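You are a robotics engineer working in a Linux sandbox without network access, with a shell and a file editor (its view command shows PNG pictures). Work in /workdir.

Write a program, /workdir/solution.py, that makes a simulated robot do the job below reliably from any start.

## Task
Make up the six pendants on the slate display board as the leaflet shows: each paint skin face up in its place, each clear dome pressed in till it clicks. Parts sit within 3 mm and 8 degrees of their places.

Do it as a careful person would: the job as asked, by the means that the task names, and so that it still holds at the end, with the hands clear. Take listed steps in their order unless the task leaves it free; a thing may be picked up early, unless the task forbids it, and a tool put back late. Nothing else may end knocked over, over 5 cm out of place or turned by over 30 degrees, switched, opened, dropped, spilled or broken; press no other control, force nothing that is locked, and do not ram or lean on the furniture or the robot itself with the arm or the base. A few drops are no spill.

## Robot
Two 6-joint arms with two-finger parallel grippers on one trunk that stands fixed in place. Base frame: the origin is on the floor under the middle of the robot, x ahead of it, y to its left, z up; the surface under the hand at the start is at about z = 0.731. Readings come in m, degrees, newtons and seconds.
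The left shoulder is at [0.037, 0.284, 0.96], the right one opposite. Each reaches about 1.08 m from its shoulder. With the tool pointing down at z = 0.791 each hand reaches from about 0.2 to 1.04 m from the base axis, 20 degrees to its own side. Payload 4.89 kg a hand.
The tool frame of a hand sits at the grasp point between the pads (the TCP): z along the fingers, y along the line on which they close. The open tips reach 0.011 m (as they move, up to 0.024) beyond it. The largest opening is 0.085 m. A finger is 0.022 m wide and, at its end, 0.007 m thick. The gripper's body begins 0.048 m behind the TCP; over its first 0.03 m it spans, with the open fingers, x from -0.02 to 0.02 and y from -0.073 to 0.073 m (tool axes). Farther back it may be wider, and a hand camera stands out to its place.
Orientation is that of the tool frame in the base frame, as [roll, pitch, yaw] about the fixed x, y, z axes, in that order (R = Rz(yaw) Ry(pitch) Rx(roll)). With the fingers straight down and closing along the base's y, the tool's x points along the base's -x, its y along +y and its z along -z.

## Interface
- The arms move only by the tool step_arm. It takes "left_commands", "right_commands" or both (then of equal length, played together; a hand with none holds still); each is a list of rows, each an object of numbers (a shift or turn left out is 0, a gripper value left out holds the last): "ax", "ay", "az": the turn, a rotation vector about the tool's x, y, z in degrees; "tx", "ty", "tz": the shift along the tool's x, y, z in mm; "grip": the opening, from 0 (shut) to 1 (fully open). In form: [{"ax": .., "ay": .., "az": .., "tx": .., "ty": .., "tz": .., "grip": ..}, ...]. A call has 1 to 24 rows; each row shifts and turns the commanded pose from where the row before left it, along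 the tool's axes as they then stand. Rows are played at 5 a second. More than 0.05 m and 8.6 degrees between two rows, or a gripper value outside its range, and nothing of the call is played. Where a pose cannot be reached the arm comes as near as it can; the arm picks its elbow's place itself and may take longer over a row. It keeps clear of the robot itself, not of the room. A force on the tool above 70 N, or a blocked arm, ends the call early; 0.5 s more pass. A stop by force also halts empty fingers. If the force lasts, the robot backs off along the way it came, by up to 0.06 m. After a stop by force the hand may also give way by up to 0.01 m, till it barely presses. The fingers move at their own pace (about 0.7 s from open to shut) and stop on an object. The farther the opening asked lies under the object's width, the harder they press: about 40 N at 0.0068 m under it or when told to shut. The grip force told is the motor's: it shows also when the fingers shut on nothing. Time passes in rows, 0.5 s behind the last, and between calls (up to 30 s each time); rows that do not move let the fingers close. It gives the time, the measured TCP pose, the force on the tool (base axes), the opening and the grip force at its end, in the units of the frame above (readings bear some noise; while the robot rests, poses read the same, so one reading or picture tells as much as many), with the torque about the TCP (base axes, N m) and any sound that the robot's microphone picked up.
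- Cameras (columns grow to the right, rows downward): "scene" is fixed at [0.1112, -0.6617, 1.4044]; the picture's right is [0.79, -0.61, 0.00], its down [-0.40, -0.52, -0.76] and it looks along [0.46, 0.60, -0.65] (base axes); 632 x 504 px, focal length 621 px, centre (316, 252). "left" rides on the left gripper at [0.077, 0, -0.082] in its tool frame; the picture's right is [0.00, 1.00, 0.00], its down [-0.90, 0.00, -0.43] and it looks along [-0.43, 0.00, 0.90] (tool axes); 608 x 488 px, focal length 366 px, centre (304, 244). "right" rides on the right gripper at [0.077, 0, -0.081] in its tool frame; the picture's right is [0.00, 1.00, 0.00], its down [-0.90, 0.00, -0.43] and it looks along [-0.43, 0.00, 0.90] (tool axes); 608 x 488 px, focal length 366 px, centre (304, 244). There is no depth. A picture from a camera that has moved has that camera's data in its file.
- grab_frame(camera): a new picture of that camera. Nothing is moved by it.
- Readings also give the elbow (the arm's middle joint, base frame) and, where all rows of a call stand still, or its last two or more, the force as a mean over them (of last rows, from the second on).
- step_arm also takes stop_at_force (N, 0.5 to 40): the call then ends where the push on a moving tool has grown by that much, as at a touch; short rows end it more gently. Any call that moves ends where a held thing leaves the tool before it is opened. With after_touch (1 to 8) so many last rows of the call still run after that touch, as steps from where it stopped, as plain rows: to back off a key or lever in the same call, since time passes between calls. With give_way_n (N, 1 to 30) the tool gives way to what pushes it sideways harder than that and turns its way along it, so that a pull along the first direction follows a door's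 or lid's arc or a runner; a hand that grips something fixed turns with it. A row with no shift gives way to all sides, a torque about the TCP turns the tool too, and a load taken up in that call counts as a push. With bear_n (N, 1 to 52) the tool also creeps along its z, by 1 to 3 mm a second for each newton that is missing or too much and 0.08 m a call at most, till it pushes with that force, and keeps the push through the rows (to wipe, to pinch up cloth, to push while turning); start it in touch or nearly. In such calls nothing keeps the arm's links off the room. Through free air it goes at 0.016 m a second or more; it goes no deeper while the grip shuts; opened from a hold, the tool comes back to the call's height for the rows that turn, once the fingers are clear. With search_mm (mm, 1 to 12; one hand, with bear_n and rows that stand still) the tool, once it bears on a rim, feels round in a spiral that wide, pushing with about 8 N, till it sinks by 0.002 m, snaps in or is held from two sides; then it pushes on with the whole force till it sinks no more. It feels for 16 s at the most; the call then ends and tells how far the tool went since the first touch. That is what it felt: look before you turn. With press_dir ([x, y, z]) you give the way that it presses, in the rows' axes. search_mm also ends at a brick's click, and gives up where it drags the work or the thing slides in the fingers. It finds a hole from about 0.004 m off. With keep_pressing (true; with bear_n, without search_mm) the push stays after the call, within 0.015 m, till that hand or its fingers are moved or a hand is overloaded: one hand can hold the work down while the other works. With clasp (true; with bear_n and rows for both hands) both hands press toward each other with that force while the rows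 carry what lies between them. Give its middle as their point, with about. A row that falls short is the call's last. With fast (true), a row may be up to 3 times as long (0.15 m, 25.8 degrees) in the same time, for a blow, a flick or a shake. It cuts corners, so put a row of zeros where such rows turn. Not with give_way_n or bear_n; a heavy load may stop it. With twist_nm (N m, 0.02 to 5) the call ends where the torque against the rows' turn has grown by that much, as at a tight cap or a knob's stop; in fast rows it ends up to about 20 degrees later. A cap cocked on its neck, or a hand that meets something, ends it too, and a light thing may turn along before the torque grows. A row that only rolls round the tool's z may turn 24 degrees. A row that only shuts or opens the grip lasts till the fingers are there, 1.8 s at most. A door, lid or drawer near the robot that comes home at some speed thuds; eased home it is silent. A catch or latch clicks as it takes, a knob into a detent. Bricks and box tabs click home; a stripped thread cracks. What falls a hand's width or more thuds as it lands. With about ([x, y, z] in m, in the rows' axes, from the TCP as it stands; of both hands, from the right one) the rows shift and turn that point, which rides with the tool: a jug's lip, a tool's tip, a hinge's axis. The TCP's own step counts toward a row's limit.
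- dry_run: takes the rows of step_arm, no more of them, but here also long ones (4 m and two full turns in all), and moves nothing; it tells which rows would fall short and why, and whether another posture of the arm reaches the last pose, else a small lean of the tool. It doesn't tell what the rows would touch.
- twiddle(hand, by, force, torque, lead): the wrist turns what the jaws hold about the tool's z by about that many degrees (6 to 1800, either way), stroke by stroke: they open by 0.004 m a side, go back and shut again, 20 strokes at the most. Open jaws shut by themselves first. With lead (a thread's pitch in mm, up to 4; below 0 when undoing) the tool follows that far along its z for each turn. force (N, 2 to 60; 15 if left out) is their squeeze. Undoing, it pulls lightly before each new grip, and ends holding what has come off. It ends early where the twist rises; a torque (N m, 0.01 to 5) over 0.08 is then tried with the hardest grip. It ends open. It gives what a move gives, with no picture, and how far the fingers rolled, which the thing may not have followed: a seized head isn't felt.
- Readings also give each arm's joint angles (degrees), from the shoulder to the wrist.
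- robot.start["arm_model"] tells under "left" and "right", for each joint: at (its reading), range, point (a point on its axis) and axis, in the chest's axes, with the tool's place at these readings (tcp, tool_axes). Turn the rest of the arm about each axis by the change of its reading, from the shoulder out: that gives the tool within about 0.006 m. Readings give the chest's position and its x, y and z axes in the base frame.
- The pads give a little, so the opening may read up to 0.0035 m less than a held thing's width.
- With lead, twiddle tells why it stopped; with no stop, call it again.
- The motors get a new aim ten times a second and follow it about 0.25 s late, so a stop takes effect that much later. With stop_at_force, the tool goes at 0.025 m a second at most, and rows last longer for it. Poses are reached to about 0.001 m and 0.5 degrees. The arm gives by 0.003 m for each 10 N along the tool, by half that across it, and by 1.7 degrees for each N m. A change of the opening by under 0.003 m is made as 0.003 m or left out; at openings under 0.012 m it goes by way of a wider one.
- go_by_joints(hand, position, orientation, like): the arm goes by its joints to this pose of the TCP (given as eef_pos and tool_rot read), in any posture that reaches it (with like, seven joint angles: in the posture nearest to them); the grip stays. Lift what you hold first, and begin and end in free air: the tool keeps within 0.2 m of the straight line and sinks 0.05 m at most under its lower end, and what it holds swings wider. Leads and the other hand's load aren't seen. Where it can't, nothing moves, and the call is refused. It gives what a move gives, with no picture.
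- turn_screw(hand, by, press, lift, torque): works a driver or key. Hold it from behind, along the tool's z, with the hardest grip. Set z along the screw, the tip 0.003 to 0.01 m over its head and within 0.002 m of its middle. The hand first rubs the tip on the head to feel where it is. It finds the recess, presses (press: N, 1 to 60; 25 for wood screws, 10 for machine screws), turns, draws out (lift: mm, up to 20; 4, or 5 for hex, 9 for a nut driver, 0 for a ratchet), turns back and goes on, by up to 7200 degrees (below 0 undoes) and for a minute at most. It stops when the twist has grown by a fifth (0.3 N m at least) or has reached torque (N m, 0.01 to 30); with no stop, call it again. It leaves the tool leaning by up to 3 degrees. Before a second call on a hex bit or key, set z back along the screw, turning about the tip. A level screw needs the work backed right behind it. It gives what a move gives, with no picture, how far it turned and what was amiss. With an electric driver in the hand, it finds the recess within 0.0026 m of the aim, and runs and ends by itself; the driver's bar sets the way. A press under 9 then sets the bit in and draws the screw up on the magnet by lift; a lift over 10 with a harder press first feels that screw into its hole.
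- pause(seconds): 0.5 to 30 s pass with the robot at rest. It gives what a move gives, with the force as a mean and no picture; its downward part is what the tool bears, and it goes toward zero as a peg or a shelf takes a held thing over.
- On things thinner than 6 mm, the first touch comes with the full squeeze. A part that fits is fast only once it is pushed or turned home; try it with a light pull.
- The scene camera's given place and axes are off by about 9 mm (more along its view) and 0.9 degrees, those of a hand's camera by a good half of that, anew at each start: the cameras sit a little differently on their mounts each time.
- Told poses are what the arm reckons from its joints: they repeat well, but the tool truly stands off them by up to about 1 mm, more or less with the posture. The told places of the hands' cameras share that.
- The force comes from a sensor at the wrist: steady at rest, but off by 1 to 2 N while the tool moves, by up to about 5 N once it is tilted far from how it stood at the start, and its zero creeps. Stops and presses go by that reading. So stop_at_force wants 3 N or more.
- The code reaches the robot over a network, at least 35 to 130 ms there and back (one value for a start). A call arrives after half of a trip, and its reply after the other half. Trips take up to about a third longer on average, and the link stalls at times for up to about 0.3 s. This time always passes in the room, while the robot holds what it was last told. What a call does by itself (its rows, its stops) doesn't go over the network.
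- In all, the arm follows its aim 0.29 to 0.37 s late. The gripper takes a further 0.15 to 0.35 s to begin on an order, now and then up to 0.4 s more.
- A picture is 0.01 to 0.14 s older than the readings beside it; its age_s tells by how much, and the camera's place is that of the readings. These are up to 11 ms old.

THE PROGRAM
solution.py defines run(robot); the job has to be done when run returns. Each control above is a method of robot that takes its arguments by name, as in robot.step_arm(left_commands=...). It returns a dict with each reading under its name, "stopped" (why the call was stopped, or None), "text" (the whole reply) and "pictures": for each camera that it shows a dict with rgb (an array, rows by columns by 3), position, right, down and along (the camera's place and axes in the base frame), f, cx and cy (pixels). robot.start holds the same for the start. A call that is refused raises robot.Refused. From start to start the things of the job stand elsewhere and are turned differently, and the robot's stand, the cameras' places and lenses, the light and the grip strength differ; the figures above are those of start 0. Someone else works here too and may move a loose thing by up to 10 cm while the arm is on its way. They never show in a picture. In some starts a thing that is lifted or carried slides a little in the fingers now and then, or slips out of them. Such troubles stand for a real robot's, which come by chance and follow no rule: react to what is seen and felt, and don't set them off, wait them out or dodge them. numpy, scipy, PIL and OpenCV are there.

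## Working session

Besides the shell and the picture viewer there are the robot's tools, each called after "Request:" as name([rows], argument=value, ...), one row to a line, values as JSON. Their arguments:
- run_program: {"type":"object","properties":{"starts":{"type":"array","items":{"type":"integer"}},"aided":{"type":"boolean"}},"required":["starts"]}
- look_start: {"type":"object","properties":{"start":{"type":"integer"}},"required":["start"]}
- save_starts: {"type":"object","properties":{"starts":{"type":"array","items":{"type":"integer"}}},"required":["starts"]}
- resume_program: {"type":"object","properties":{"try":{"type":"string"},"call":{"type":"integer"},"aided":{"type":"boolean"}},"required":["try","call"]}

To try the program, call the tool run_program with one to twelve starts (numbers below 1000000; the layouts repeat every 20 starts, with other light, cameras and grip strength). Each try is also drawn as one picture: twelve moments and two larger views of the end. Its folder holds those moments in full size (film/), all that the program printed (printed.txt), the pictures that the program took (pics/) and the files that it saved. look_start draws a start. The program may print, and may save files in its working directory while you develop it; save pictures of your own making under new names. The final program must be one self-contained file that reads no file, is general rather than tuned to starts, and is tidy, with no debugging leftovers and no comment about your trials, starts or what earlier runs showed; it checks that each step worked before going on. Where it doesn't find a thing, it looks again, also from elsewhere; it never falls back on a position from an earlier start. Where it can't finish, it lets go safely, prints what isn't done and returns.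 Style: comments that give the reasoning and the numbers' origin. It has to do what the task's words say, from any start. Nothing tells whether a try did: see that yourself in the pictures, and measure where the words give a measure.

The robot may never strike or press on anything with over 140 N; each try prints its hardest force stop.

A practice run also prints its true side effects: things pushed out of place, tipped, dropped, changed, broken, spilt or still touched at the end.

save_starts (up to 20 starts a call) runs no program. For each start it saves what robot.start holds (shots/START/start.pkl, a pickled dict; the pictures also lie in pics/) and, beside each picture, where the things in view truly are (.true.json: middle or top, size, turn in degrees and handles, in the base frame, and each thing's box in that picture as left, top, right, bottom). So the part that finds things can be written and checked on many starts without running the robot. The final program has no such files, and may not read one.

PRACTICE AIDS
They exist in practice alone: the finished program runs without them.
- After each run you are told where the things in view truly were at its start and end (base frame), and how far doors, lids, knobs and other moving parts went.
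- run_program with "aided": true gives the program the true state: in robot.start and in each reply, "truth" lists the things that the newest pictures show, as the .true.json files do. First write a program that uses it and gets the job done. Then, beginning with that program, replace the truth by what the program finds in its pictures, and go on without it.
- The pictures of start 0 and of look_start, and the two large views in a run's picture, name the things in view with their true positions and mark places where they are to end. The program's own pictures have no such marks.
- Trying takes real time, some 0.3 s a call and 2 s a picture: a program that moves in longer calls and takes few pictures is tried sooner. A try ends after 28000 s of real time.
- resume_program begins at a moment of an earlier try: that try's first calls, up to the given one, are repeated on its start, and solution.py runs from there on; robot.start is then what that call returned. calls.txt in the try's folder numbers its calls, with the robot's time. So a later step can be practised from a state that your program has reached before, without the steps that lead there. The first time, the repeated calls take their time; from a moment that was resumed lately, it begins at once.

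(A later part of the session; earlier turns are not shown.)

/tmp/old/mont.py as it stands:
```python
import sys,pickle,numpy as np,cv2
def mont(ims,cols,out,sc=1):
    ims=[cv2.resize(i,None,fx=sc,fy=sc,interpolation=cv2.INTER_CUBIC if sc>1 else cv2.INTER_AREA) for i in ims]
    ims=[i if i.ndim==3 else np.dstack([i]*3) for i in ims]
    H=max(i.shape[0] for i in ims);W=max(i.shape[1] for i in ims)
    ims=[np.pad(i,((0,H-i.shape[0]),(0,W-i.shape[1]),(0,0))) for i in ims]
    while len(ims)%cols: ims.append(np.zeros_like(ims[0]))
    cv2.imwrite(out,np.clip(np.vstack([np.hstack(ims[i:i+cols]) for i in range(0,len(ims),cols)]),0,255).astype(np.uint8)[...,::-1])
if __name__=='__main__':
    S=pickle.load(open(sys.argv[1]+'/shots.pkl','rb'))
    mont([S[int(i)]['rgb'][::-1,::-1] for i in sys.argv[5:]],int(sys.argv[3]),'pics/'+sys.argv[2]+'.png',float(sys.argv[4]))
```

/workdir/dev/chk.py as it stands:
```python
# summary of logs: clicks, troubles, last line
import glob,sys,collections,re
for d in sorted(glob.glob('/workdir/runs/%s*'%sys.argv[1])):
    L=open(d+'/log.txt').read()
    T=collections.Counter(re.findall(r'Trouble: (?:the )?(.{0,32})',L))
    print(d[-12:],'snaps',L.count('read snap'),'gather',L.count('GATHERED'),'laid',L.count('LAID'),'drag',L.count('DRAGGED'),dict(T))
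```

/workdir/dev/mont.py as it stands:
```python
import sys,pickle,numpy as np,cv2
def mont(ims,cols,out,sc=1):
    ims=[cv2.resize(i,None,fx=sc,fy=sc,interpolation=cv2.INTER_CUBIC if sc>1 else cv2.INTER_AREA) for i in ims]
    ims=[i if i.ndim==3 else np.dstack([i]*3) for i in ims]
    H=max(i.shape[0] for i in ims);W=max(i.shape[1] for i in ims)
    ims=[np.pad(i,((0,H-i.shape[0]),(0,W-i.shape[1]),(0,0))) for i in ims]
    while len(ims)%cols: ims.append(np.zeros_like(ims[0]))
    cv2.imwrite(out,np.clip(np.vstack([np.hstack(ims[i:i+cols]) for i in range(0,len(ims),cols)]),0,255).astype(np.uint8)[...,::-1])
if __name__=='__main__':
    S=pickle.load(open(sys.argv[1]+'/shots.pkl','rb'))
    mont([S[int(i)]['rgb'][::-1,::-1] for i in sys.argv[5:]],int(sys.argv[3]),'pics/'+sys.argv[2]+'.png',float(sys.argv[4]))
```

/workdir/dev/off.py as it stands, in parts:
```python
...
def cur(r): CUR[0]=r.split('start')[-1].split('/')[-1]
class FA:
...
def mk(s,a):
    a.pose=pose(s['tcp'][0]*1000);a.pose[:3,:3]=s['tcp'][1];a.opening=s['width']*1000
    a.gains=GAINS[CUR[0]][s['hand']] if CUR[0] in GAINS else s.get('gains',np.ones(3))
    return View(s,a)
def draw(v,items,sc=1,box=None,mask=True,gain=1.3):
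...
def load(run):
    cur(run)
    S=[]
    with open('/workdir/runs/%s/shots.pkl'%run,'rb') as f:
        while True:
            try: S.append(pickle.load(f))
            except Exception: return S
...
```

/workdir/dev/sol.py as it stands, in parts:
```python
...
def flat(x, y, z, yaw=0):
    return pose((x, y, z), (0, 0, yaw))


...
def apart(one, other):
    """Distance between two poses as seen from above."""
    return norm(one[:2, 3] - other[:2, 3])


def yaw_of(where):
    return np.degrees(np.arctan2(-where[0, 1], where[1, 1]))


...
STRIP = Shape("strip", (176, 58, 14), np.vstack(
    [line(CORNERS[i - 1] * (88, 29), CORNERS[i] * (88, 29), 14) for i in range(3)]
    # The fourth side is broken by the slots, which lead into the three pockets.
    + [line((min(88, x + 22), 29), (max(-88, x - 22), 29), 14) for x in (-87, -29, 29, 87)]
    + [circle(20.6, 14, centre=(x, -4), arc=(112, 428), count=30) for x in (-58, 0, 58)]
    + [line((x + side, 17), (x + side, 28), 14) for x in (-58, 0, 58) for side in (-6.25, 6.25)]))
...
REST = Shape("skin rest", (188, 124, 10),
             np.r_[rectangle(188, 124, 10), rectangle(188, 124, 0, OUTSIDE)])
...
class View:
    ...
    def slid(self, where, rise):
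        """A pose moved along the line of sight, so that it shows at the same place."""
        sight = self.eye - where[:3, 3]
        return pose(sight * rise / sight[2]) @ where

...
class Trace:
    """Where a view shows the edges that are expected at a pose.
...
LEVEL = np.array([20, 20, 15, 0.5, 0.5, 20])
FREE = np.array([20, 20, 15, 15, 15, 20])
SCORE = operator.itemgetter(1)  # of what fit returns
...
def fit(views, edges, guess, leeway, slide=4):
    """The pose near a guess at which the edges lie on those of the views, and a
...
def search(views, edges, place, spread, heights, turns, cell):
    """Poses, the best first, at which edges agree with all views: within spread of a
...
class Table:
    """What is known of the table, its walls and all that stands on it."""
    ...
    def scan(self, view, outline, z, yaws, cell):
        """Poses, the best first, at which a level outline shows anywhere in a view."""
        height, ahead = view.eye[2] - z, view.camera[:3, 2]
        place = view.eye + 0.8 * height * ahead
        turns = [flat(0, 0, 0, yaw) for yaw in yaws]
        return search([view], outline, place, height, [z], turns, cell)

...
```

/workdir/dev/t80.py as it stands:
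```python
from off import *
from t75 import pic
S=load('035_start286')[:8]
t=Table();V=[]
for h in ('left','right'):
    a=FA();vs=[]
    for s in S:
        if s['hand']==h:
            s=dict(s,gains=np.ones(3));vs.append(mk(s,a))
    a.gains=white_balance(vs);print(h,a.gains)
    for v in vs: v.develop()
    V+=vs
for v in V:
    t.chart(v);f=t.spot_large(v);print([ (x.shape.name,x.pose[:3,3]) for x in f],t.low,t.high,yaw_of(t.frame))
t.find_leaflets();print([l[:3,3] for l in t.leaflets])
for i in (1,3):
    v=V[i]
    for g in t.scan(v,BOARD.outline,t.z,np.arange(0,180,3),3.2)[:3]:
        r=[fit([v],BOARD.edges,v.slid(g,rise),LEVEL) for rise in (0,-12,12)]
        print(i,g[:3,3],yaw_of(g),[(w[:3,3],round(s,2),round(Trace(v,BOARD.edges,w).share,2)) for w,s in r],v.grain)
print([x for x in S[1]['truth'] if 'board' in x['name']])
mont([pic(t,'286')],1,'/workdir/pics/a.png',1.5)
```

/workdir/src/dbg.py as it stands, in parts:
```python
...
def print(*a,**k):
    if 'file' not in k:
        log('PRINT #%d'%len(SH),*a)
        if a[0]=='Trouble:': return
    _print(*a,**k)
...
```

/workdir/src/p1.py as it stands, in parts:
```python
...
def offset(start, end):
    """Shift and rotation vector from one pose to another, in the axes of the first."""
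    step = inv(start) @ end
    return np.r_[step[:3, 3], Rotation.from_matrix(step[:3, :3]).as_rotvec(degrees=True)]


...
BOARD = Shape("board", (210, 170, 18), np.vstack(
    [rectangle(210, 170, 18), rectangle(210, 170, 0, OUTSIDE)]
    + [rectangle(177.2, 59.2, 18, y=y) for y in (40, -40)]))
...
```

```bash
cd /workdir; cat src/p4.py
```

```text
# ------------------------------------------------------------------ the arms

class Trouble(Exception):
    """A step did not work out; the text says how."""


DOWN = pose(turn=(0, 180, 0))  # fingers down, closing along y, the camera toward -x
OPEN = 85
TOUCH = 4  # the least force that the wrist's sensor tells safely while the tool moves
CARRY = 62  # height of the tips on the way: clear of the pendants, yet no great fall


def between(start, end, yaw=None, stride=45):
    """Poses from start to end, no farther apart than a row may go (50 mm, 8.6 degrees)."""
    yaw = wrapped(yaw_of(end) - yaw_of(start)) if yaw is None else yaw
    rest = offset(flat(0, 0, 0, yaw) @ start, end)[3:]
    shift = end[:3, 3] - start[:3, 3]
    count = int(max(norm(shift) / stride, (abs(yaw) + norm(rest)) / 8.2)) + 1
    path = []
    for share in np.arange(1, count + 1) / count:
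        path.append(flat(0, 0, 0, yaw * share) @ start @ pose(turn=rest * share))
        path[-1][:3, 3] = start[:3, 3] + shift * share
    return path


def carried(tools, points):
    """Points of the tool's frame, for each of many tool poses."""
    return np.einsum("nij,kj->nki", tools[:, :3, :3], points) + tools[:, None, :3, 3]


class Arm:
    """One arm with its gripper and camera."""

    # From the arm model: upper arm, forearm, the wrist's two offsets, and wrist to TCP.
    UPPER, FORE, ASIDE, LINK, HAND = 425, 392, 134, 100, 242
    # Balls (x, y, z, radius) that enclose the wrist, the gripper's body and the camera.
    BODY = np.array([(0, 0, -242, 62), (0, 0, -190, 52), (0, 0, -140, 46), (0, 0, -95, 48),
                     (77, 0, -90, 36)])

    def __init__(self, robot, name, table):
        self.robot, self.name, self.table, self.other = robot, name, table, None
        self.side = 1 if name == "left" else -1
        self.base = 1000 * np.add(robot.start["chest position"],
                                  robot.start["arm_model"][name]["point"][0])
        self.gains, self.mount_error, self.calibrated = np.ones(3), np.eye(4), False
        self.held, self.in_hand = None, None  # the part in the fingers, and its pose in the tool
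        self.bay, self.parked, self.heard = self.bays()[6], False, ""
        self.read(robot.start)
        self.aim = self.pose  # rows count from the commanded pose, which is not told
        self.mount = inv(self.pose) @ View(robot.start["pictures"][name], self).told

    def read(self, reply):
        turn = Rotation.from_euler("xyz", reply[self.name + "_tool_rot"], degrees=True)
        place = 1000 * np.array(reply[self.name + "_eef_pos"])
        self.pose = pose(place, turn.as_rotvec(degrees=True))
        self.opening = 1000 * reply[self.name + "_width"]
        self.heard += str(reply.get("heard") or "")

    def picture(self):
        return View(self.robot.grab_frame(camera=self.name)["pictures"][self.name], self)

    # -- reach and room

    def posture(self, tools):
        """For tool poses: balls that enclose the arm (centres, radii), the margin to the
        limits of its reach, and the hand's yaw counted on through the last joint."""
        axis, up = tools[:, :3, 2], np.array([0, 0, 1.0])
        wrist = tools[:, :3, 3] - self.HAND * axis
        x, y, _ = (wrist - self.base).T
        swing = np.arcsin(np.minimum(1, self.ASIDE / np.hypot(x, y)))
        heading = np.arctan2(y, x) + self.side * swing
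        ahead = np.c_[np.cos(heading), np.sin(heading), 0 * heading]
        outward = self.side * np.cross(up, ahead)
        link = unit(np.cross(axis, self.side * outward))
        knuckle = wrist - self.LINK * link
        forearm_end = knuckle + self.ASIDE * outward
        out, rise = np.sum((knuckle - self.base) * ahead, axis=1), knuckle[:, 2] - self.base[2]
        span = np.hypot(out, rise)
        lift = np.arctan2(rise, out) + np.arccos(np.clip(
            (self.UPPER ** 2 + span ** 2 - self.FORE ** 2) / (2 * self.UPPER * span), -1, 1))
        upper_arm = np.cos(lift)[:, None] * ahead + np.sin(lift)[:, None] * up
        elbow = self.base + self.UPPER * upper_arm
        roll = np.degrees(np.arctan2(np.sum(np.cross(link, tools[:, :3, 0]) * axis, axis=1),
                                     -np.sum(link * tools[:, :3, 0], axis=1)))
        # The elbow neither folded, stretched nor behind the trunk; the last joint within 175;
        # and the wrist's other joints not bent so far that the gripper meets the forearm.
        margin = np.min([span - 150, 805 - span, self.UPPER * np.cos(lift) + 130,
                         3 * (170 - abs(roll)), 1000 * (0.67 - np.sum(axis * outward, axis=1)),
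                         1000 * (0.94 - np.sum(link * unit(elbow - forearm_end), axis=1))], axis=0)
        half, tip = self.opening / 2, tip_of(self.opening)
        hand = list(self.BODY)
        hand += [(0, side * y, z, radius) for side in (-1, 1) for y, z, radius in
                 ((50, -62, 28), (half + 12, tip - 42, 19), (half + 6, tip - 12, 14))]
        if self.held:
            hand += [(*corner, 0) for corner in apply(self.in_hand, self.held.shape.hull[::10])]
        hand = np.array(hand)
        links = [(knuckle, 65), (forearm_end, 70), (elbow, 80), (self.base + 0 * elbow, 85)]
        links += [(elbow + share * (forearm_end - elbow), 55) for share in (0.25, 0.5, 0.75)]
        links += [(elbow + share * (self.base - elbow) - self.ASIDE * outward, radius)
                  for share, radius in ((0, 85), (0.3, 70), (0.5, 70), (0.7, 70), (1, 90))]
        places, radii = zip(*links)
        centres = np.hstack([carried(tools, hand[:, :3]), np.stack(places, axis=1)])
        return centres, np.r_[hand[:, 3], radii], margin, np.degrees(heading) + roll

    def room(self, tools, alone=False):
        """For tool poses: how much is to spare, in reach and toward walls, leaflets, the
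        table and the other arm (if alone: once that is parked). Below 0 is too little."""
        centres, radii, margin, _ = self.posture(np.asarray(tools))
        gaps = self.table.room(centres) - radii - 12
        heights = centres[..., 2] - self.table.z - radii - 20
        gaps = np.minimum(gaps, np.where(radii > 50, heights, np.inf))  # only the hand may come low
        stance = self.other.bay if alone else self.other.pose
        others, sizes, _, _ = self.other.posture(stance[None])
        spacing = norm(centres[:, :, None] - others[0], axis=3) - sizes
        gaps = np.minimum(gaps, spacing.min(axis=2) - radii - 15)
        return np.minimum(margin, gaps.min(axis=1))

    def route(self, goal):
        """A free path to a goal: straight, or else by a place where the hand has room to turn."""
        least = min(0, self.room([self.aim])[0] - 3)  # from a tight spot, no tighter
        height = max(self.aim[2, 3], goal[2, 3])
        places = [apply(flat(*self.base[:2], height, self.side * angle), (radius, 0, lift))
                  for radius in (400, 520, 640, 760) for angle in range(-75, 31, 15)
                  for lift in (0, 120, 300)]
        places.sort(key=lambda at: norm(at - self.aim[:3, 3]) + norm(at - goal[:3, 3]) + 3 * at[2])
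        detours = ([pose(at - end[:3, 3]) @ end for end in (self.aim, goal)] for at in places)
        for stops in itertools.chain([[]], detours):
            stops = np.array([self.aim, *stops, goal])
            yaws, path = self.posture(stops)[3], []
            for start, end, rough in zip(stops, stops[1:], np.diff(yaws)):
                turn = rough + wrapped(yaw_of(end) - yaw_of(start) - rough)
                path += between(start, end, turn, 28 if self.held else 45)
            if self.room(path).min() >= least:
                return path
        return None

    # -- moving

    def rows(self, path):
        return [dict(zip(("tx", "ty", "tz", "ax", "ay", "az"), offset(start, end).tolist()))
                for start, end in zip([self.aim, *path], path)]

    def play(self, path, opening=None, **options):
        """Send a path as rows. Returns why it was stopped, or None."""
        for first in range(0, len(path), 24):
            rows, before = self.rows(path[first:first + 24]), self.pose
            if opening is not None and first == 0:
                rows[0]["grip"] = float(opening) / OPEN
            reply = self.robot.step_arm(**{self.name + "_commands": rows}, **options)
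            self.read(reply)
            self.aim, self.parked = path[first + len(rows) - 1], False
            if reply["stopped"]:
                self.aim = before = self.pose
            if self.held and not self.holding():
                # It fell a moment before the stop, or else before the call began.
                part = self.let_go()
                part.pose = flat(*before[:2, 3], self.table.z + 10, yaw_of(before @ self.in_hand))
                part.level, part.spread = False, 80
                raise Trouble("the part has slipped out")
            if reply["stopped"]:
                break
        # Small errors are mostly the servos' scatter, so only a part of them is taken over.
        error = offset(self.aim, self.pose)
        self.aim = nudged(self.aim, error * (0.4 if norm(error) < 1.5 else 1))
        return reply["stopped"]

    def follow(self, path, opening=None):
        """Go along a path through free air, and let the arm settle for a row."""
        for _ in range(2):  # over a long way, a small error in the commanded turn adds up
            stopped = self.play(path + path[-1:], opening)
            if stopped:
                raise Trouble(stopped)
            if norm(offset(path[-1], self.pose)) < 5:
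                return
            path = between(self.aim, path[-1])
        raise Trouble("the arm fell short of its goal")

    def travel(self, goal, opening=None):
        path = self.route(goal)
        if path is None:
            raise Trouble("there is no free way for the arm")
        self.follow(path, opening)

    def rise(self, height):
        """Go straight up until the tips are so high above the table."""
        for _ in range(2):  # after a push, the first move partly just takes that back
            missing = self.table.z + height - apply(self.pose, (0, 0, tip_of(self.opening)))[2]
            if missing > 3:
                goal = raised(self.aim, missing)
                self.play(between(self.aim, goal, stride=15) + [goal])

    def arrive(self, goal, tolerance=0.35):
        """Come to a nearby pose exactly. The joints stick on steps under a millimetre,
        so each try takes a short run-up."""
        for attempt in range(4):
            run_up = pose((2 * (attempt > 0), 0, 4)) @ goal
            self.follow(between(self.aim, run_up, stride=20) + [run_up]
                        + between(run_up, goal, stride=2.5) + [goal])
            if apart(goal, self.pose) < tolerance:
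                break

    def lower(self, depth, stride=1.5):
        """Go straight down by depth, or until something is touched; says whether it was."""
        goal = raised(self.aim, -depth)
        stopped = self.play(between(self.aim, goal, stride=stride) + [goal], stop_at_force=TOUCH)
        if stopped and "as was asked" not in stopped:
            raise Trouble(stopped)
        return bool(stopped)

    def grip(self, opening):
        self.play([self.aim] * 3, opening)

    def holding(self):
        return abs(self.opening - self.held.shape.width) < 2.2

    def let_go(self):
        part, self.held = self.held, None
        part.pose = self.pose @ self.in_hand
        self.grip(min(OPEN, max(self.opening, part.shape.width) + 6))
        return part

    def stands(self, point, yaws, opening):
        """Possible poses of the upright hand, in these turns, with its tips 10 mm over a point."""
        goals = np.array([raised(flat(*point, yaw), 10 + tip_of(opening)) @ DOWN for yaw in yaws])
        return goals[np.minimum(self.room(goals, True), self.room(raised(goals, 40), True)) > 0]

    def stand_over(self, point, yaws, opening):
        goals = self.stands(point, yaws, opening)
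        if len(goals) == 0:
            raise Trouble("the hand cannot stand upright there")
        goal = goals[np.argmin(abs(self.posture(goals)[3] - self.posture(self.aim[None])[3]))]
        self.travel(raised(goal, max(5, self.table.z + CARRY - point[2])))
        self.grip(opening)
        self.arrive(goal, 0.8)

    def bays(self):
        """Poses in which the arm stands aside, from the farthest out."""
        return [flat(*self.base[:2], self.table.z + 330, self.side * angle)
                @ flat(440, 0, 0, yaw) @ DOWN
                for angle in range(35, -30, -8) for yaw in (0, 60, -60)]

    def park(self):
        """Stand aside, as far out as the walls allow, to leave the table to the other arm."""
        for bay, room in zip(self.bays(), self.room(self.bays())):
            path = self.route(bay) if room > 10 and not self.parked else None
            if path:
                self.follow(path)
                self.bay, self.parked = bay, True

    # -- looking

    def viewpoint(self, point, distance, yaw, lean):
        """The tool pose that shows a point 13 degrees above the picture's middle, clear of
        the fingers. With no lean, that is nearly straight from above."""
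        sight = apply(self.mount, distance * pose(turn=(13, 0, 0))[:3, 2])
        return flat(*point, yaw) @ DOWN @ pose(turn=(0, lean, 0)) @ pose(-sight)

    def viewpoints(self, point, distance, yaw, lean=0, alone=False):
        """The possible poses from which to see a point, those most like the one asked first."""
        def unlikeness(option):
            turn, leaning, farther = option
            return abs(turn) / 8 + abs(leaning - lean) - min(0, leaning) + 60 * farther

        options = itertools.product(range(-180, 180, 15), (-30, -15, 0, 12, 25, 40), (1, 1.3))
        tools = np.array([self.viewpoint(point, distance * farther, yaw + turn, leaning)
                          for turn, leaning, farther in sorted(options, key=unlikeness)])
        return tools[self.room(tools, alone) > 5]

    def look_from(self, goals):
        """A picture from the first of some poses to which there is a way, or None."""
        for goal in goals[:8]:
            path = self.route(goal)
            if path:
                self.follow(path + [goal], OPEN)
                return self.picture()
        return None

    def look_at(self, point, distance, yaw=None, lean=0):
        yaw = yaw_of(self.aim) if yaw is None else yaw
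        return self.look_from(self.viewpoints(point, distance, yaw, lean))

    def look_twice(self, point, distance, angle, yaw=None):
        """Two pictures of a point, with about this angle between their lines of sight."""
        first = self.look_at(point, distance, yaw, 25)
        goals = self.viewpoints(point, distance, yaw_of(self.aim), 25 - angle)
        if first:
            likeness = unit((goals @ self.mount)[:, :3, 3] - point) @ unit(first.eye - point)
            enough = np.cos(np.radians(angle - 5))
            goals = goals[np.argsort(np.maximum(likeness, enough), kind="stable")]
        second = first and self.look_from(goals)
        if not second:
            raise Trouble("the hand cannot get a view of the place")
        return [first, second]

    def look_across(self, point, distance, views):
        """A slanting picture of a point, from as far as may be off the plane of two others."""
        across = unit(np.cross(*(view.eye - point for view in views)))
        goals = self.viewpoints(point, distance, yaw_of(self.aim), 40)
        aside = abs(unit((goals @ self.mount)[:, :3, 3] - point) @ across)
        return self.look_from(goals[np.argsort(-np.minimum(aside, 0.65), kind="stable")])

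    def calibrate(self, thing):
        """Find how the camera truly sits on the hand, from views of one large thing from
        several sides: only the true mount puts it at the same place in all of them, and
        at the height at which the fingertips feel it."""
        shape, traces, heights = thing.shape, {}, []
        x, y, _ = thing.pose[:3, 3] - self.base
        heading, centre = np.degrees(np.arctan2(y, x)), apply(thing.pose, (0, 0, shape.height))
        values = np.zeros(12)  # corrections to the thing's pose and to the mount
        leeway = np.r_[LEVEL, 5, 5, 5, 0.6, 0.6, 0.6]  # the mount's, as the brief gives it

        def residuals(v):
            where, error = nudged(thing.pose, v[:6]), nudged(np.eye(4), v[6:])
            misfits = [trace.misfit(where, view.told @ error) for view, trace in traces.items()]
            return np.concatenate(misfits + [v / leeway, (where[2, 3] - np.array(heights)) / 0.1])

        views = [self.look_at(centre, distance, heading + turn, lean) for turn, lean, distance in
                 ((0, 0, 300), (0, 40, 200), (90, 40, 200), (90, 0, 200),
                  (0, -15, 200), (-90, 0, 200), (-90, 40, 200))]
        # One view alone may settle on a parallel edge; the second time round, the others guide it.
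        for view in filter(None, 2 * views):
            guess = nudged(thing.pose, values[:6])
            turns = [flat(0, 0, 0, yaw_of(guess) + yaw) for yaw in (-1.5, 0, 1.5)]
            starts = [guess] + search([view], shape.outline, guess[:3, 3], 40,
                                      guess[2, 3] + np.arange(-27, 28, 3), turns, 2)[:3]
            starts = [fit([view], shape.edges, start, FREE)[0] for start in starts]
            where, score = max((fit([view], shape.edges, start, FREE, 8) for start in starts),
                               key=SCORE)
            if score > 0.55:
                traces[view] = Trace(view, shape.edges, where)
                values = improve(residuals, improve(residuals, values))
                self.mount_error = nudged(np.eye(4), values[6:])
        self.mount_error = np.eye(4)
        # In Trace.misfit's units, this allows the edges one pixel of error on average.
        if len(traces) < 4 or norm(residuals(values)) > np.sqrt(40 * len(traces)) / 0.3:
            raise Trouble(f"the views of the {shape.name} do not agree")
        # This spot is bare on the board, on a strip and on the skin rest alike.
        spot = apply(nudged(thing.pose, values[:6]), (30, 0, shape.height))
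        self.stand_over(spot, yaw_of(thing.pose) + np.arange(0, 360, 90), 0)
        if self.lower(14):
            heights.append(self.pose[2, 3] - tip_of(0) - shape.height)
        self.rise(CARRY)
        if not heights or abs(heights[0] + shape.height - spot[2]) > 4:
            raise Trouble(f"the {shape.name} is not felt where it is seen")
        values = improve(residuals, values)
        thing.pose, self.mount_error = nudged(thing.pose, values[:6]), nudged(np.eye(4), values[6:])
        self.calibrated = True
```

```bash
cd /workdir/dev; cat >> t80.py <<'E'
ims=[]
for i in (1,3):
    v=V[i];g=t.scan(v,BOARD.outline,t.z,np.arange(0,180,3),3.2)[0]
    for rise in (0,-12):
        w,s=fit([v],BOARD.edges,v.slid(g,rise),LEVEL)
        w2,s2=fit([v],BOARD.edges,w,FREE);print(s,s2,offset(w,w2))
        ims.append(draw(v,[(BOARD.edges,w)],4,400))
    ims.append(draw(v,[(BOARD.edges,w2)],4,400))
mont(ims,3,'/workdir/pics/a.png',.75)
E
python t80.py | tail -4; cat ../src/p1.py
```

```text
0.5272297893510938 0.5646291358737626 [ 2.88 -5.04 -5.91 -1.31  0.13 -0.15]
0.5071642851718441 0.499272886086361 [ 0.03  0.05 -0.13 -0.06 -0.15  0.04]
0.49792607802737776 0.5001421779124501 [ 0.13 -0.48 -0.52 -0.02 -0.14  0.03]
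0.5047116739715872 0.5032865030478096 [-0.02  0.13  0.05 -0.07 -0.05  0.01]
"""Make up the six pendants on the slate display board.

The hands map the table with their cameras, calibrate those on a thing of known
shape, and then follow the leaflet: strips, bezels, paint skins, domes. Each part
goes through one loop: find it, measure it, grip it, measure it in the fingers,
seat it by feel, and look whether it sits. What goes wrong on the way only sends
the part round that loop again.

Lengths are in mm, angles in degrees and forces in N. A pose is a 4 x 4 matrix,
in the base frame unless said otherwise.
"""
import copy
import itertools
import operator

import cv2
import numpy as np
from numpy.linalg import inv, norm
from scipy import ndimage
from scipy.spatial.transform import Rotation


# ------------------------------------------------------------------ geometry

def pose(at=(0, 0, 0), turn=(0, 0, 0)):
    """The pose with this origin and this rotation vector."""
    matrix = np.eye(4)
    matrix[:3, :3] = cv2.Rodrigues(np.radians(np.asarray(turn, float)))[0]
    matrix[:3, 3] = at
    return matrix


def flat(x, y, z, yaw=0):
    return pose((x, y, z), (0, 0, yaw))


def raised(where, height):
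    return pose((0, 0, height)) @ where


def apply(where, points):
    return np.asarray(points, float) @ where[:3, :3].T + where[:3, 3]


def offset(start, end):
    """Shift and rotation vector from one pose to another, in the axes of the first."""
    step = inv(start) @ end
    return np.r_[step[:3, 3], Rotation.from_matrix(step[:3, :3]).as_rotvec(degrees=True)]


def nudged(where, step):
    """The reverse of offset."""
    return where @ pose(step[:3], step[3:])


def apart(one, other):
    """Distance between two poses as seen from above."""
    return norm(one[:2, 3] - other[:2, 3])


def yaw_of(where):
    return np.degrees(np.arctan2(-where[0, 1], where[1, 1]))


def tilt_of(where):
    return np.degrees(np.arccos(np.clip(where[2, 2], -1, 1)))


def wrapped(angle):
    return (angle + 180) % 360 - 180


def unit(vectors):
    return vectors / (norm(vectors, axis=-1, keepdims=True) + 1e-12)


# -------------------------------------------------------------------- shapes
# An edge is sampled as rows of point, tangent and facing; a sample can be seen
# from the side that it faces. A facing is given as (outward, upward).
# All sizes were measured on the kit, by fitting these edges to close pictures.

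TOP, BOTTOM, OUTSIDE = (0, 1), (0, -1), (1, -0.15)
CORNERS = np.array([(-1, -1), (1, -1), (1, 1), (-1, 1)])
OVERHEAD = np.array([0, 0, 1000])


def line(start, end, z, facing=TOP):
    """Samples of a level straight edge, with its outside to the right."""
    start, end = np.array([*start, z], float), np.array([*end, z], float)
    count = max(3, int(norm(end - start) / 4))
    along = unit(end - start)
    points = start + np.outer((np.arange(count) + 0.5) / count, end - start)
    faces = [along[1] * facing[0], -along[0] * facing[0], facing[1]]
    return np.c_[points, np.tile([*along, *faces], (count, 1))]


def rectangle(length, width, z, facing=TOP, y=0):
    corners = CORNERS * (length / 2, width / 2) + (0, y)
    return np.vstack([line(corners[i - 1], corners[i], z, facing) for i in range(4)])


def circle(radius, z, facing=TOP, centre=(0, 0), arc=(0, 360), count=60):
    angle = np.radians(arc[0] + (arc[1] - arc[0]) * (np.arange(count) + 0.5) / count)
    cos, sin, one = np.cos(angle), np.sin(angle), np.ones(count)
    return np.c_[centre[0] + radius * cos, centre[1] + radius * sin, z * one,
                 -sin, cos, 0 * one, facing[0] * cos, facing[0] * sin, facing[1] * one]


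def flanks(radius, low, high, eye):
    """The straight sides of a cylinder's silhouette, which show unless it is seen end on."""
    aside = radius * unit(np.cross(eye, (0, 0, 1)))
    heights = np.arange(low + 1, high, 1.5) if abs(unit(eye)[2]) < 0.6 else []
    samples = [(*(side * aside[:2]), z, 0, 0, 1, *eye) for side in (-1, 1) for z in heights]
    return np.reshape(samples, (-1, 9))


def puck(radius, low, high, *details):
    """The edges of a short cylinder, as a function of the eye that they are seen from."""
    above = np.vstack([circle(radius, high), circle(radius, low, OUTSIDE), *details])
    below = np.vstack([circle(radius, low, BOTTOM), circle(radius, high, (1, 0.15))])
    return lambda eye: np.r_[above if eye[2] > high else below, flanks(radius, low, high, eye)]


def dome_edges(eye):
    """A dome is a cylinder, 8 high, under a flattened cap. Being clear, it shows little
    more than its silhouette and its foot, whose far side the glass draws in a little."""
    sight = unit(eye - (0, 0, 6))
    across = unit(np.cross(sight, (1, 0.3, 0)))
    normals = circle(1, 0)[:, :2] @ [across, np.cross(sight, across)]
    normals, axes = normals[normals[:, 2] > 0], np.array([17.3, 17.3, 7])
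    cap = np.c_[axes * unit(axes * normals) + (0, 0, 8), np.cross(sight, normals),
                np.tile(sight, (len(normals), 1))]
    facing, far_radius = (TOP, 16) if eye[2] > 0 else (BOTTOM, 17)
    outer = np.degrees(np.arctan2(eye[1] * facing[1], eye[0] * facing[1]))
    return np.r_[cap, flanks(17.3, 0, 8, eye),
                 circle(17.3, 0, facing, arc=(outer - 90, outer + 90), count=30),
                 circle(far_radius, 0, facing, arc=(outer + 110, outer + 250), count=16)]


def facing_edges(edges, where, eye):
    """Those samples of a thing's edges that face an eye."""
    eye = apply(inv(where), eye)
    edges = edges(eye) if callable(edges) else edges
    return edges[np.sum(edges[:, 6:] * (eye - edges[:, :3]), axis=1) > 0]


class Shape:
    """A kind of thing. Its origin lies in the middle of its foot. It is measured by its
    edges; the outline holds those on its top, by which it is picked out in a wide view."""

    def __init__(self, name, size, edges):
        self.name, self.edges = name, edges
        self.length, self.width, self.height = size
        self.round = self.length == self.width
        self.middle = np.array([0, 0, self.height / 2])
        outline = edges(OVERHEAD) if callable(edges) else edges
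        self.outline = outline[outline[:, 2] == self.height]
        if self.round:
            rim = circle(self.width / 2, 0, count=20)[:, :2]
        else:
            corners = CORNERS * size[:2] / 2
            rim = np.vstack([np.linspace(corners[i - 1], corners[i], 5, False) for i in range(4)])
        self.hull = np.array([(x, y, z) for x, y in rim for z in (0, self.height)])

    def flipped(self, where):
        return where @ pose(self.middle, (0, 180, 0)) @ pose(-self.middle)

    def bottom(self, where):
        """Height of the lowest point at a pose."""
        return apply(where, self.hull)[:, 2].min()

    def distance(self, points):
        """Signed distance of points, given in the shape's frame, from its solid hull."""
        beyond = abs(points - self.middle) - np.array([self.length, self.width, self.height]) / 2
        if self.round:
            beyond = np.stack([norm(points[..., :2], axis=-1) - self.width / 2, beyond[..., 2]], -1)
        return norm(np.maximum(beyond, 0), axis=-1) + np.minimum(beyond.max(axis=-1), 0)


# Seats in the frame of what holds them. Slots and loops point along +y.
RECESSES = [flat(0, 40, 13), flat(0, -40, 13)]
POCKETS = [flat(x, -4, 10) for x in (-58, 0, 58)]
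SKIN_SEAT, DOME_SEAT = flat(0, 0, 3.5), flat(0, 0, 7.3)

BOARD = Shape("board", (210, 170, 18), np.vstack(
    [rectangle(210, 170, 18), rectangle(210, 170, 0, OUTSIDE)]
    + [rectangle(177.2, 59.2, 18, y=y) for y in (40, -40)]))
STRIP = Shape("strip", (176, 58, 14), np.vstack(
    [line(CORNERS[i - 1] * (88, 29), CORNERS[i] * (88, 29), 14) for i in range(3)]
    # The fourth side is broken by the slots, which lead into the three pockets.
    + [line((min(88, x + 22), 29), (max(-88, x - 22), 29), 14) for x in (-87, -29, 29, 87)]
    + [circle(20.6, 14, centre=(x, -4), arc=(112, 428), count=30) for x in (-58, 0, 58)]
    + [line((x + side, 17), (x + side, 28), 14) for x in (-58, 0, 58) for side in (-6.25, 6.25)]))
LOOP = np.vstack([circle(radius, z, facing, (0, 24.4), arc, count)
                  for z, facing in ((4.3, TOP), (1, BOTTOM))
                  for radius, arc, count in ((5.3, (-20, 200), 12), (2.75, (0, 360), 10))])
WALL = puck(20, 2, 12, circle(18.45, 12))


def floor_edges(eye):
    """As much of the edge of a bezel's floor as shows through its mouth."""
    floor = circle(17.5, 3.5, (-1, 0))
    in_mouth = floor[:, :2] + (eye[:2] - floor[:, :2]) * (12 - 3.5) / max(eye[2] - 3.5, 1)
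    return floor[norm(in_mouth, axis=1) < 18.45]


def cup_edges(eye):
    """A bezel without its loop."""
    return np.r_[WALL(eye), floor_edges(eye)]


BEZEL = Shape("bezel", (40, 40, 12), lambda eye: np.r_[cup_edges(eye), LOOP])
SKIN = Shape("skin", (34, 34, 4), puck(17, 0.6, 3.8))
DOME = Shape("dome", (34.6, 34.6, 15), dome_edges)
REST = Shape("skin rest", (188, 124, 10),
             np.r_[rectangle(188, 124, 10), rectangle(188, 124, 0, OUTSIDE)])
MAT = Shape("mat", (199, 135, 6),
            np.r_[rectangle(199, 135, 6, (-1, 0)), rectangle(199, 135, 0, (1, 0))])
POST = Shape("post", (20, 20, 19), circle(10, 19))  # the skins lie on six of these
POSTS = [flat(x, y, 0) for x in (-62, 0, 62) for y in (-31, 31)]
LEAFLET_WIDTH, LEAFLET_DEPTH, LEAFLET_HEIGHT = 424, 165, 275  # a wedge that leans back by 30

# The leaflet's view from above, with the loops up: rows from the top, then from the left.
COLOURS = [("red", "yellow", "green"), ("blue", "purple", "pink")]
# As an average hand camera shows them: the table top's logarithms of red, green and blue
# less their mean, and the hues of the paints and of the wooden rest.
TOP_TINT = np.array([0, 0.095, -0.095])
HUES = {"red": 5, "yellow": 46, "green": 107, "blue": 225, "purple": 277, "pink": 347}
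WOOD_HUE = 32
```

View /workdir/pics/a.png

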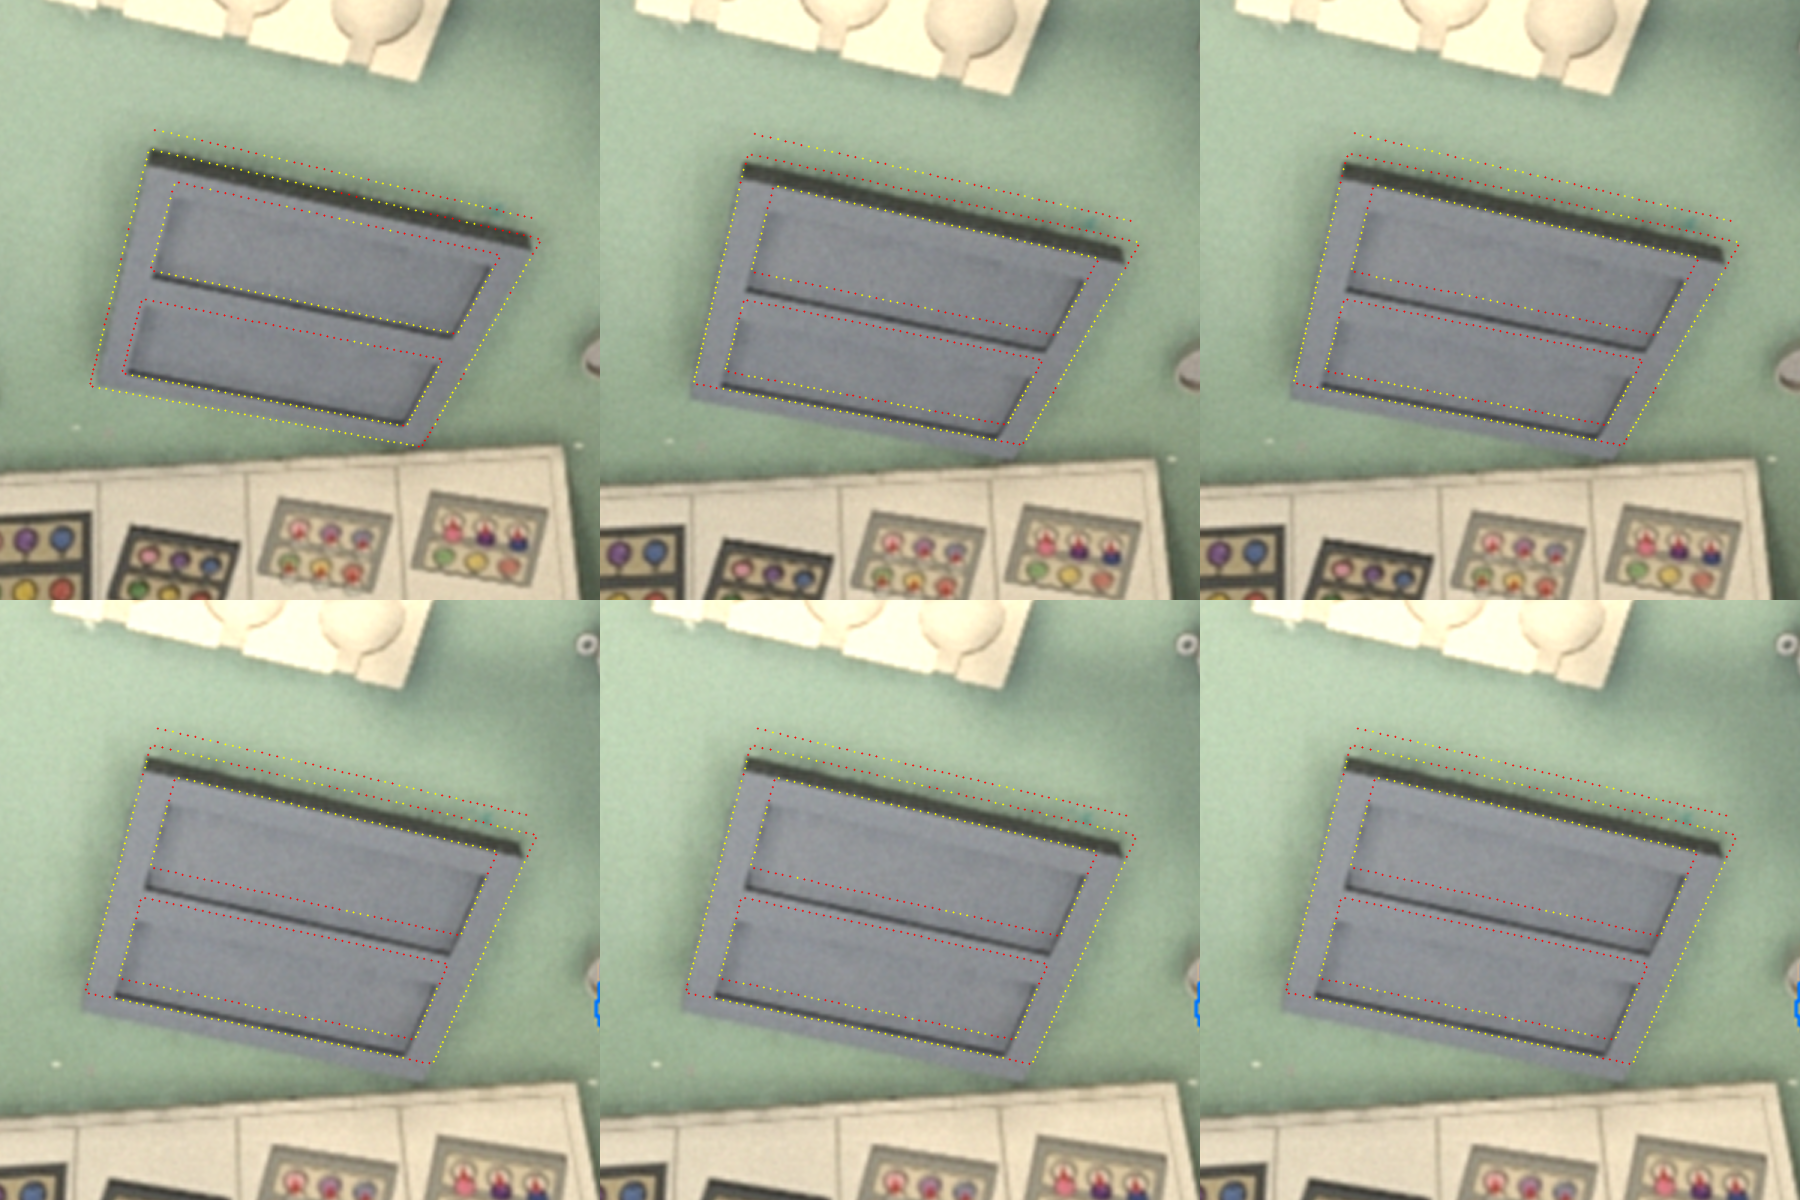

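```bash
cd /workdir/dev; cat mksurv.py mkgains.py; python mksurv.py | tail -3; python mkgains.py | tail -3; ls survs | wc -l; cat ed.py; python chk.py 035
```

```text
from off import *
import os
done=set()
for r in runs('0')[::-1]:
    n=r.split('start')[1]
    if n in done or not os.path.exists('/workdir/runs/%s/shots.pkl'%r): continue
    S=[]
    with open('/workdir/runs/%s/shots.pkl'%r,'rb') as f:
        for i in range(60):
            try: S.append(pickle.load(f))
            except Exception: break
    if not S or not isinstance(S[0],dict) or 'why' not in S[0]: continue
    ii=[k for k,s in enumerate(S) if 'examine' in s['why']]
    V=[s for s in S if s['why'].endswith('survey') or 'survey/sweep' in s['why']]
    if not ii or len(V)<8: continue
    done.add(n);last=dict(S[ii[0]])
    for s in V: s['cal']=[x['cal'] for x in S if x['hand']==s['hand']][-1]
    pickle.dump((V,last),open('survs/'+n,'wb'))
print(sorted(done))
from off import *
import glob
G={}
for f in sorted(glob.glob('survs/*')):
    V,last=pickle.load(open(f,'rb'))
    G[f[6:]]={h:white_balance([mk(s,FA()) for s in V if s['hand']==h][:4]) for h in ('left','right')}
pickle.dump(G,open('gains.pkl','wb'));print(G['231'],G['203'],G['218'],G['118'])
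['0', '100', '101', '103', '104', '105', '106', '107', '108', '109', '114', '116', '117', '118', '119', '200', '201', '202', '203', '204', '205', '206', '207', '208', '209', '210', '211', '212', '213', '214', '215', '216', '217', '218', '219', '220', '221', '222', '224', '227', '230', '231', '233', '235', '241', '260', '261', '262', '263', '264', '267', '270', '273', '275', '277', '278', '279', '285', '288', '289', '291', '292', '294', '296', '300', '301', '303', '318', '41']
{'left': array([1.  , 1.01, 0.99]), 'right': array([1.14, 0.99, 0.89])} {'left': array([0.92, 1.  , 1.08]), 'right': array([0.98, 1.  , 1.02])} {'left': array([0.97, 1.  , 1.03]), 'right': array([0.97, 1.  , 1.03])} {'left': array([1., 1., 1.]), 'right': array([1.  , 1.01, 0.99])}
69
def sub(f,a,b):
    f='/workdir/src/'+f+'.py';s=open(f).read();assert s.count(a)==1,(f,s.count(a),a);open(f,'w').write(s.replace(a,b))
def cut(f,a,b,new=''):
    f='/workdir/src/'+f+'.py';s=open(f).read();assert s.count(a)==1,(f,s.count(a),a);i=s.index(a);j=s.index(b,i);open(f,'w').write(s[:i]+new+s[j:])
035_start285 snaps 6 gather 1 laid 0 drag 0 {'part does not sit in its seat': 1}
035_start286 snaps 0 gather 0 laid 0 drag 0 {'board and its leaflet were not f': 2}
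035_start288 snaps 6 gather 0 laid 5 drag 1 {'part has slipped out': 3, 'part is not under the fingers': 1, 'part is no longer where it was s': 2, 'fingers did not close on the par': 1, 'there is no free way for the arm': 1}
035_start289 snaps 6 gather 0 laid 0 drag 0 {}
035_start291 snaps 6 gather 0 laid 1 drag 0 {}
035_start292 snaps 6 gather 1 laid 0 drag 0 {'part has slipped out': 1}
035_start294 snaps 6 gather 1 laid 2 drag 0 {'part does not sit in its seat': 1, 'part has slipped out': 2}
035_start296 snaps 6 gather 0 laid 1 drag 0 {}
035_start300 snaps 6 gather 0 laid 0 drag 0 {}
035_start301 snaps 6 gather 0 laid 2 drag 0 {'part does not sit in its seat': 1, 'part has slipped out': 1}
035_start303 snaps 6 gather 0 laid 1 drag 0 {}
035_start318 snaps 6 gather 0 laid 2 drag 0 {'part does not sit in its seat': 1, 'part has slipped out': 1}
```

```bash
cd /workdir/dev; cat > t81.py <<'E'
from off import *
import glob,collections
KEY2={'board':'display board','strip':'display strip','skin rest':'rest','mat':'mat'}
def v0(v,sh,g): return max((fit([v], sh.edges, v.slid(g, rise), LEVEL) for rise in (0, -12, 12)), key=SCORE)
def v1(v,sh,g): return max((fit([v], sh.edges, v.slid(g, rise), LEVEL,9) for rise in (0, -12, 12)), key=SCORE)
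def v2(v,sh,g):
    a=v0(v,sh,g);return max(a,fit([v],sh.edges,a[0],LEVEL,10),key=SCORE)
def v3(v,sh,g):
    turns=[flat(0,0,0,yaw_of(g)+y) for y in (-1.5,0,1.5)]
    st=search([v],sh.edges,g[:3,3],30,g[2,3]+np.arange(-16,17,8),turns,2.5)[:3]
    return max((fit([v],sh.edges,s,LEVEL) for s in [g]+st),key=SCORE)
def v4(v,sh,g):
    a=v0(v,sh,g)
    return max([a]+[fit([v],sh.edges,a[0]@flat(0,y,0),LEVEL) for y in (-13,13)],key=SCORE)
R=collections.defaultdict(list);T=np.zeros(5)
sets=[(f[6:],pickle.load(open(f,'rb'))[0]) for f in sorted(glob.glob('survs/*'))[int(sys.argv[1])::2]]+[('286',load('035_start286')[:8])]*(sys.argv[1]=='0')
for n,V in sets:
    cur(n);t=Table();nb=np.zeros(5,int)
    for k,s in enumerate(V[:8]):
        v=mk(s,FA())
        for sh in (BOARD,STRIP,REST):
            tr=[x for x in s['truth'] or [] if 'centre' in x and KEY2[sh.name] in x['name']]
            G=None
            for x in tr:
                w=flat(x['centre'][0]*1000,x['centre'][1]*1000,x['foot_top_z'][0]*1000,x['yaw'])
                if Trace(v,sh.edges,w).share<.8: continue
                ways=2 if sh is STRIP else 1
                G=G or t.scan(v,sh.outline,t.z,np.arange(0,180*ways,3),3.2)[:3*ways]
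                g=[g for g in G if apart(g,w)<60]
                if not g: R[sh.name].append([0]*5);continue
                sc=[]
                for i,f in enumerate((v0,v1,v2,v3,v4)):
                    t0=time.time();sc.append(max(f(v,sh,gg)[1] for gg in g));T[i]+=time.time()-t0
                R[sh.name].append(sc)
                if sh is BOARD: nb+=np.array(sc)>.7
    print(n,nb,flush=True)
for k,r in R.items(): r=np.array(r);print(k,len(r),(r[:,0]>0).sum(),(r>.7).sum(0))
print(T)
E
python t81.py 0 > o0.txt & python t81.py 1 > o1.txt; wait; cat o0.txt o1.txt | tr '\n' ';'
```

```text
0 [2 2 2 2 2];101 [3 3 3 3 3];104 [4 4 4 4 4];106 [4 4 4 4 4];108 [3 3 3 3 3];114 [2 3 2 3 3];117 [2 2 2 2 2];119 [2 2 2 2 2];201 [1 1 1 1 1];203 [2 2 2 3 2];205 [4 4 4 4 4];207 [4 4 4 4 4];209 [2 2 2 2 2];211 [1 1 1 1 1];213 [2 2 2 2 2];215 [2 2 2 3 2];217 [3 3 3 3 3];219 [2 2 2 2 2];221 [3 3 3 3 3];224 [3 3 3 3 3];230 [1 1 1 1 1];233 [2 2 2 2 2];241 [3 3 3 3 3];261 [3 3 3 3 3];263 [2 2 2 2 2];267 [2 2 2 2 2];273 [2 2 2 2 2];277 [3 3 3 3 3];279 [2 2 2 2 2];288 [2 2 2 2 2];291 [3 3 3 3 3];294 [3 3 3 3 3];300 [3 3 3 2 3];303 [2 2 2 3 2];41 [2 2 2 2 2];286 [0 1 0 3 3];board 93 93 [86 88 86 92 90];strip 155 154 [154 154 154 154 154];[16.7  18.41 22.28 29.42 26.73];100 [3 3 3 3 3];103 [2 2 3 3 2];105 [3 2 3 3 3];107 [4 4 4 4 4];109 [2 2 2 2 2];116 [2 2 2 2 2];118 [3 3 3 3 3];200 [3 3 3 3 3];202 [2 3 2 3 2];204 [4 4 4 4 4];206 [1 2 1 3 3];208 [4 4 4 4 4];210 [1 1 1 1 1];212 [3 3 3 3 3];214 [4 4 4 4 4];216 [4 4 4 4 4];218 [3 3 3 3 3];220 [3 3 3 3 3];222 [3 3 3 3 3];227 [4 4 4 4 4];231 [3 3 3 3 3];235 [1 0 2 2 1];260 [3 3 3 3 3];262 [3 3 3 3 3];264 [3 3 3 3 3];270 [3 3 3 3 3];275 [3 3 3 3 3];278 [3 4 3 4 4];285 [4 4 4 4 4];289 [2 2 2 2 2];292 [4 4 4 4 4];296 [2 2 2 2 2];301 [2 2 2 2 2];318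 [2 2 2 2 2];board 103 103 [ 96  97  98 102  99];strip 153 153 [153 153 153 153 153];[17.57 19.32 23.63 30.4  28.23];
```

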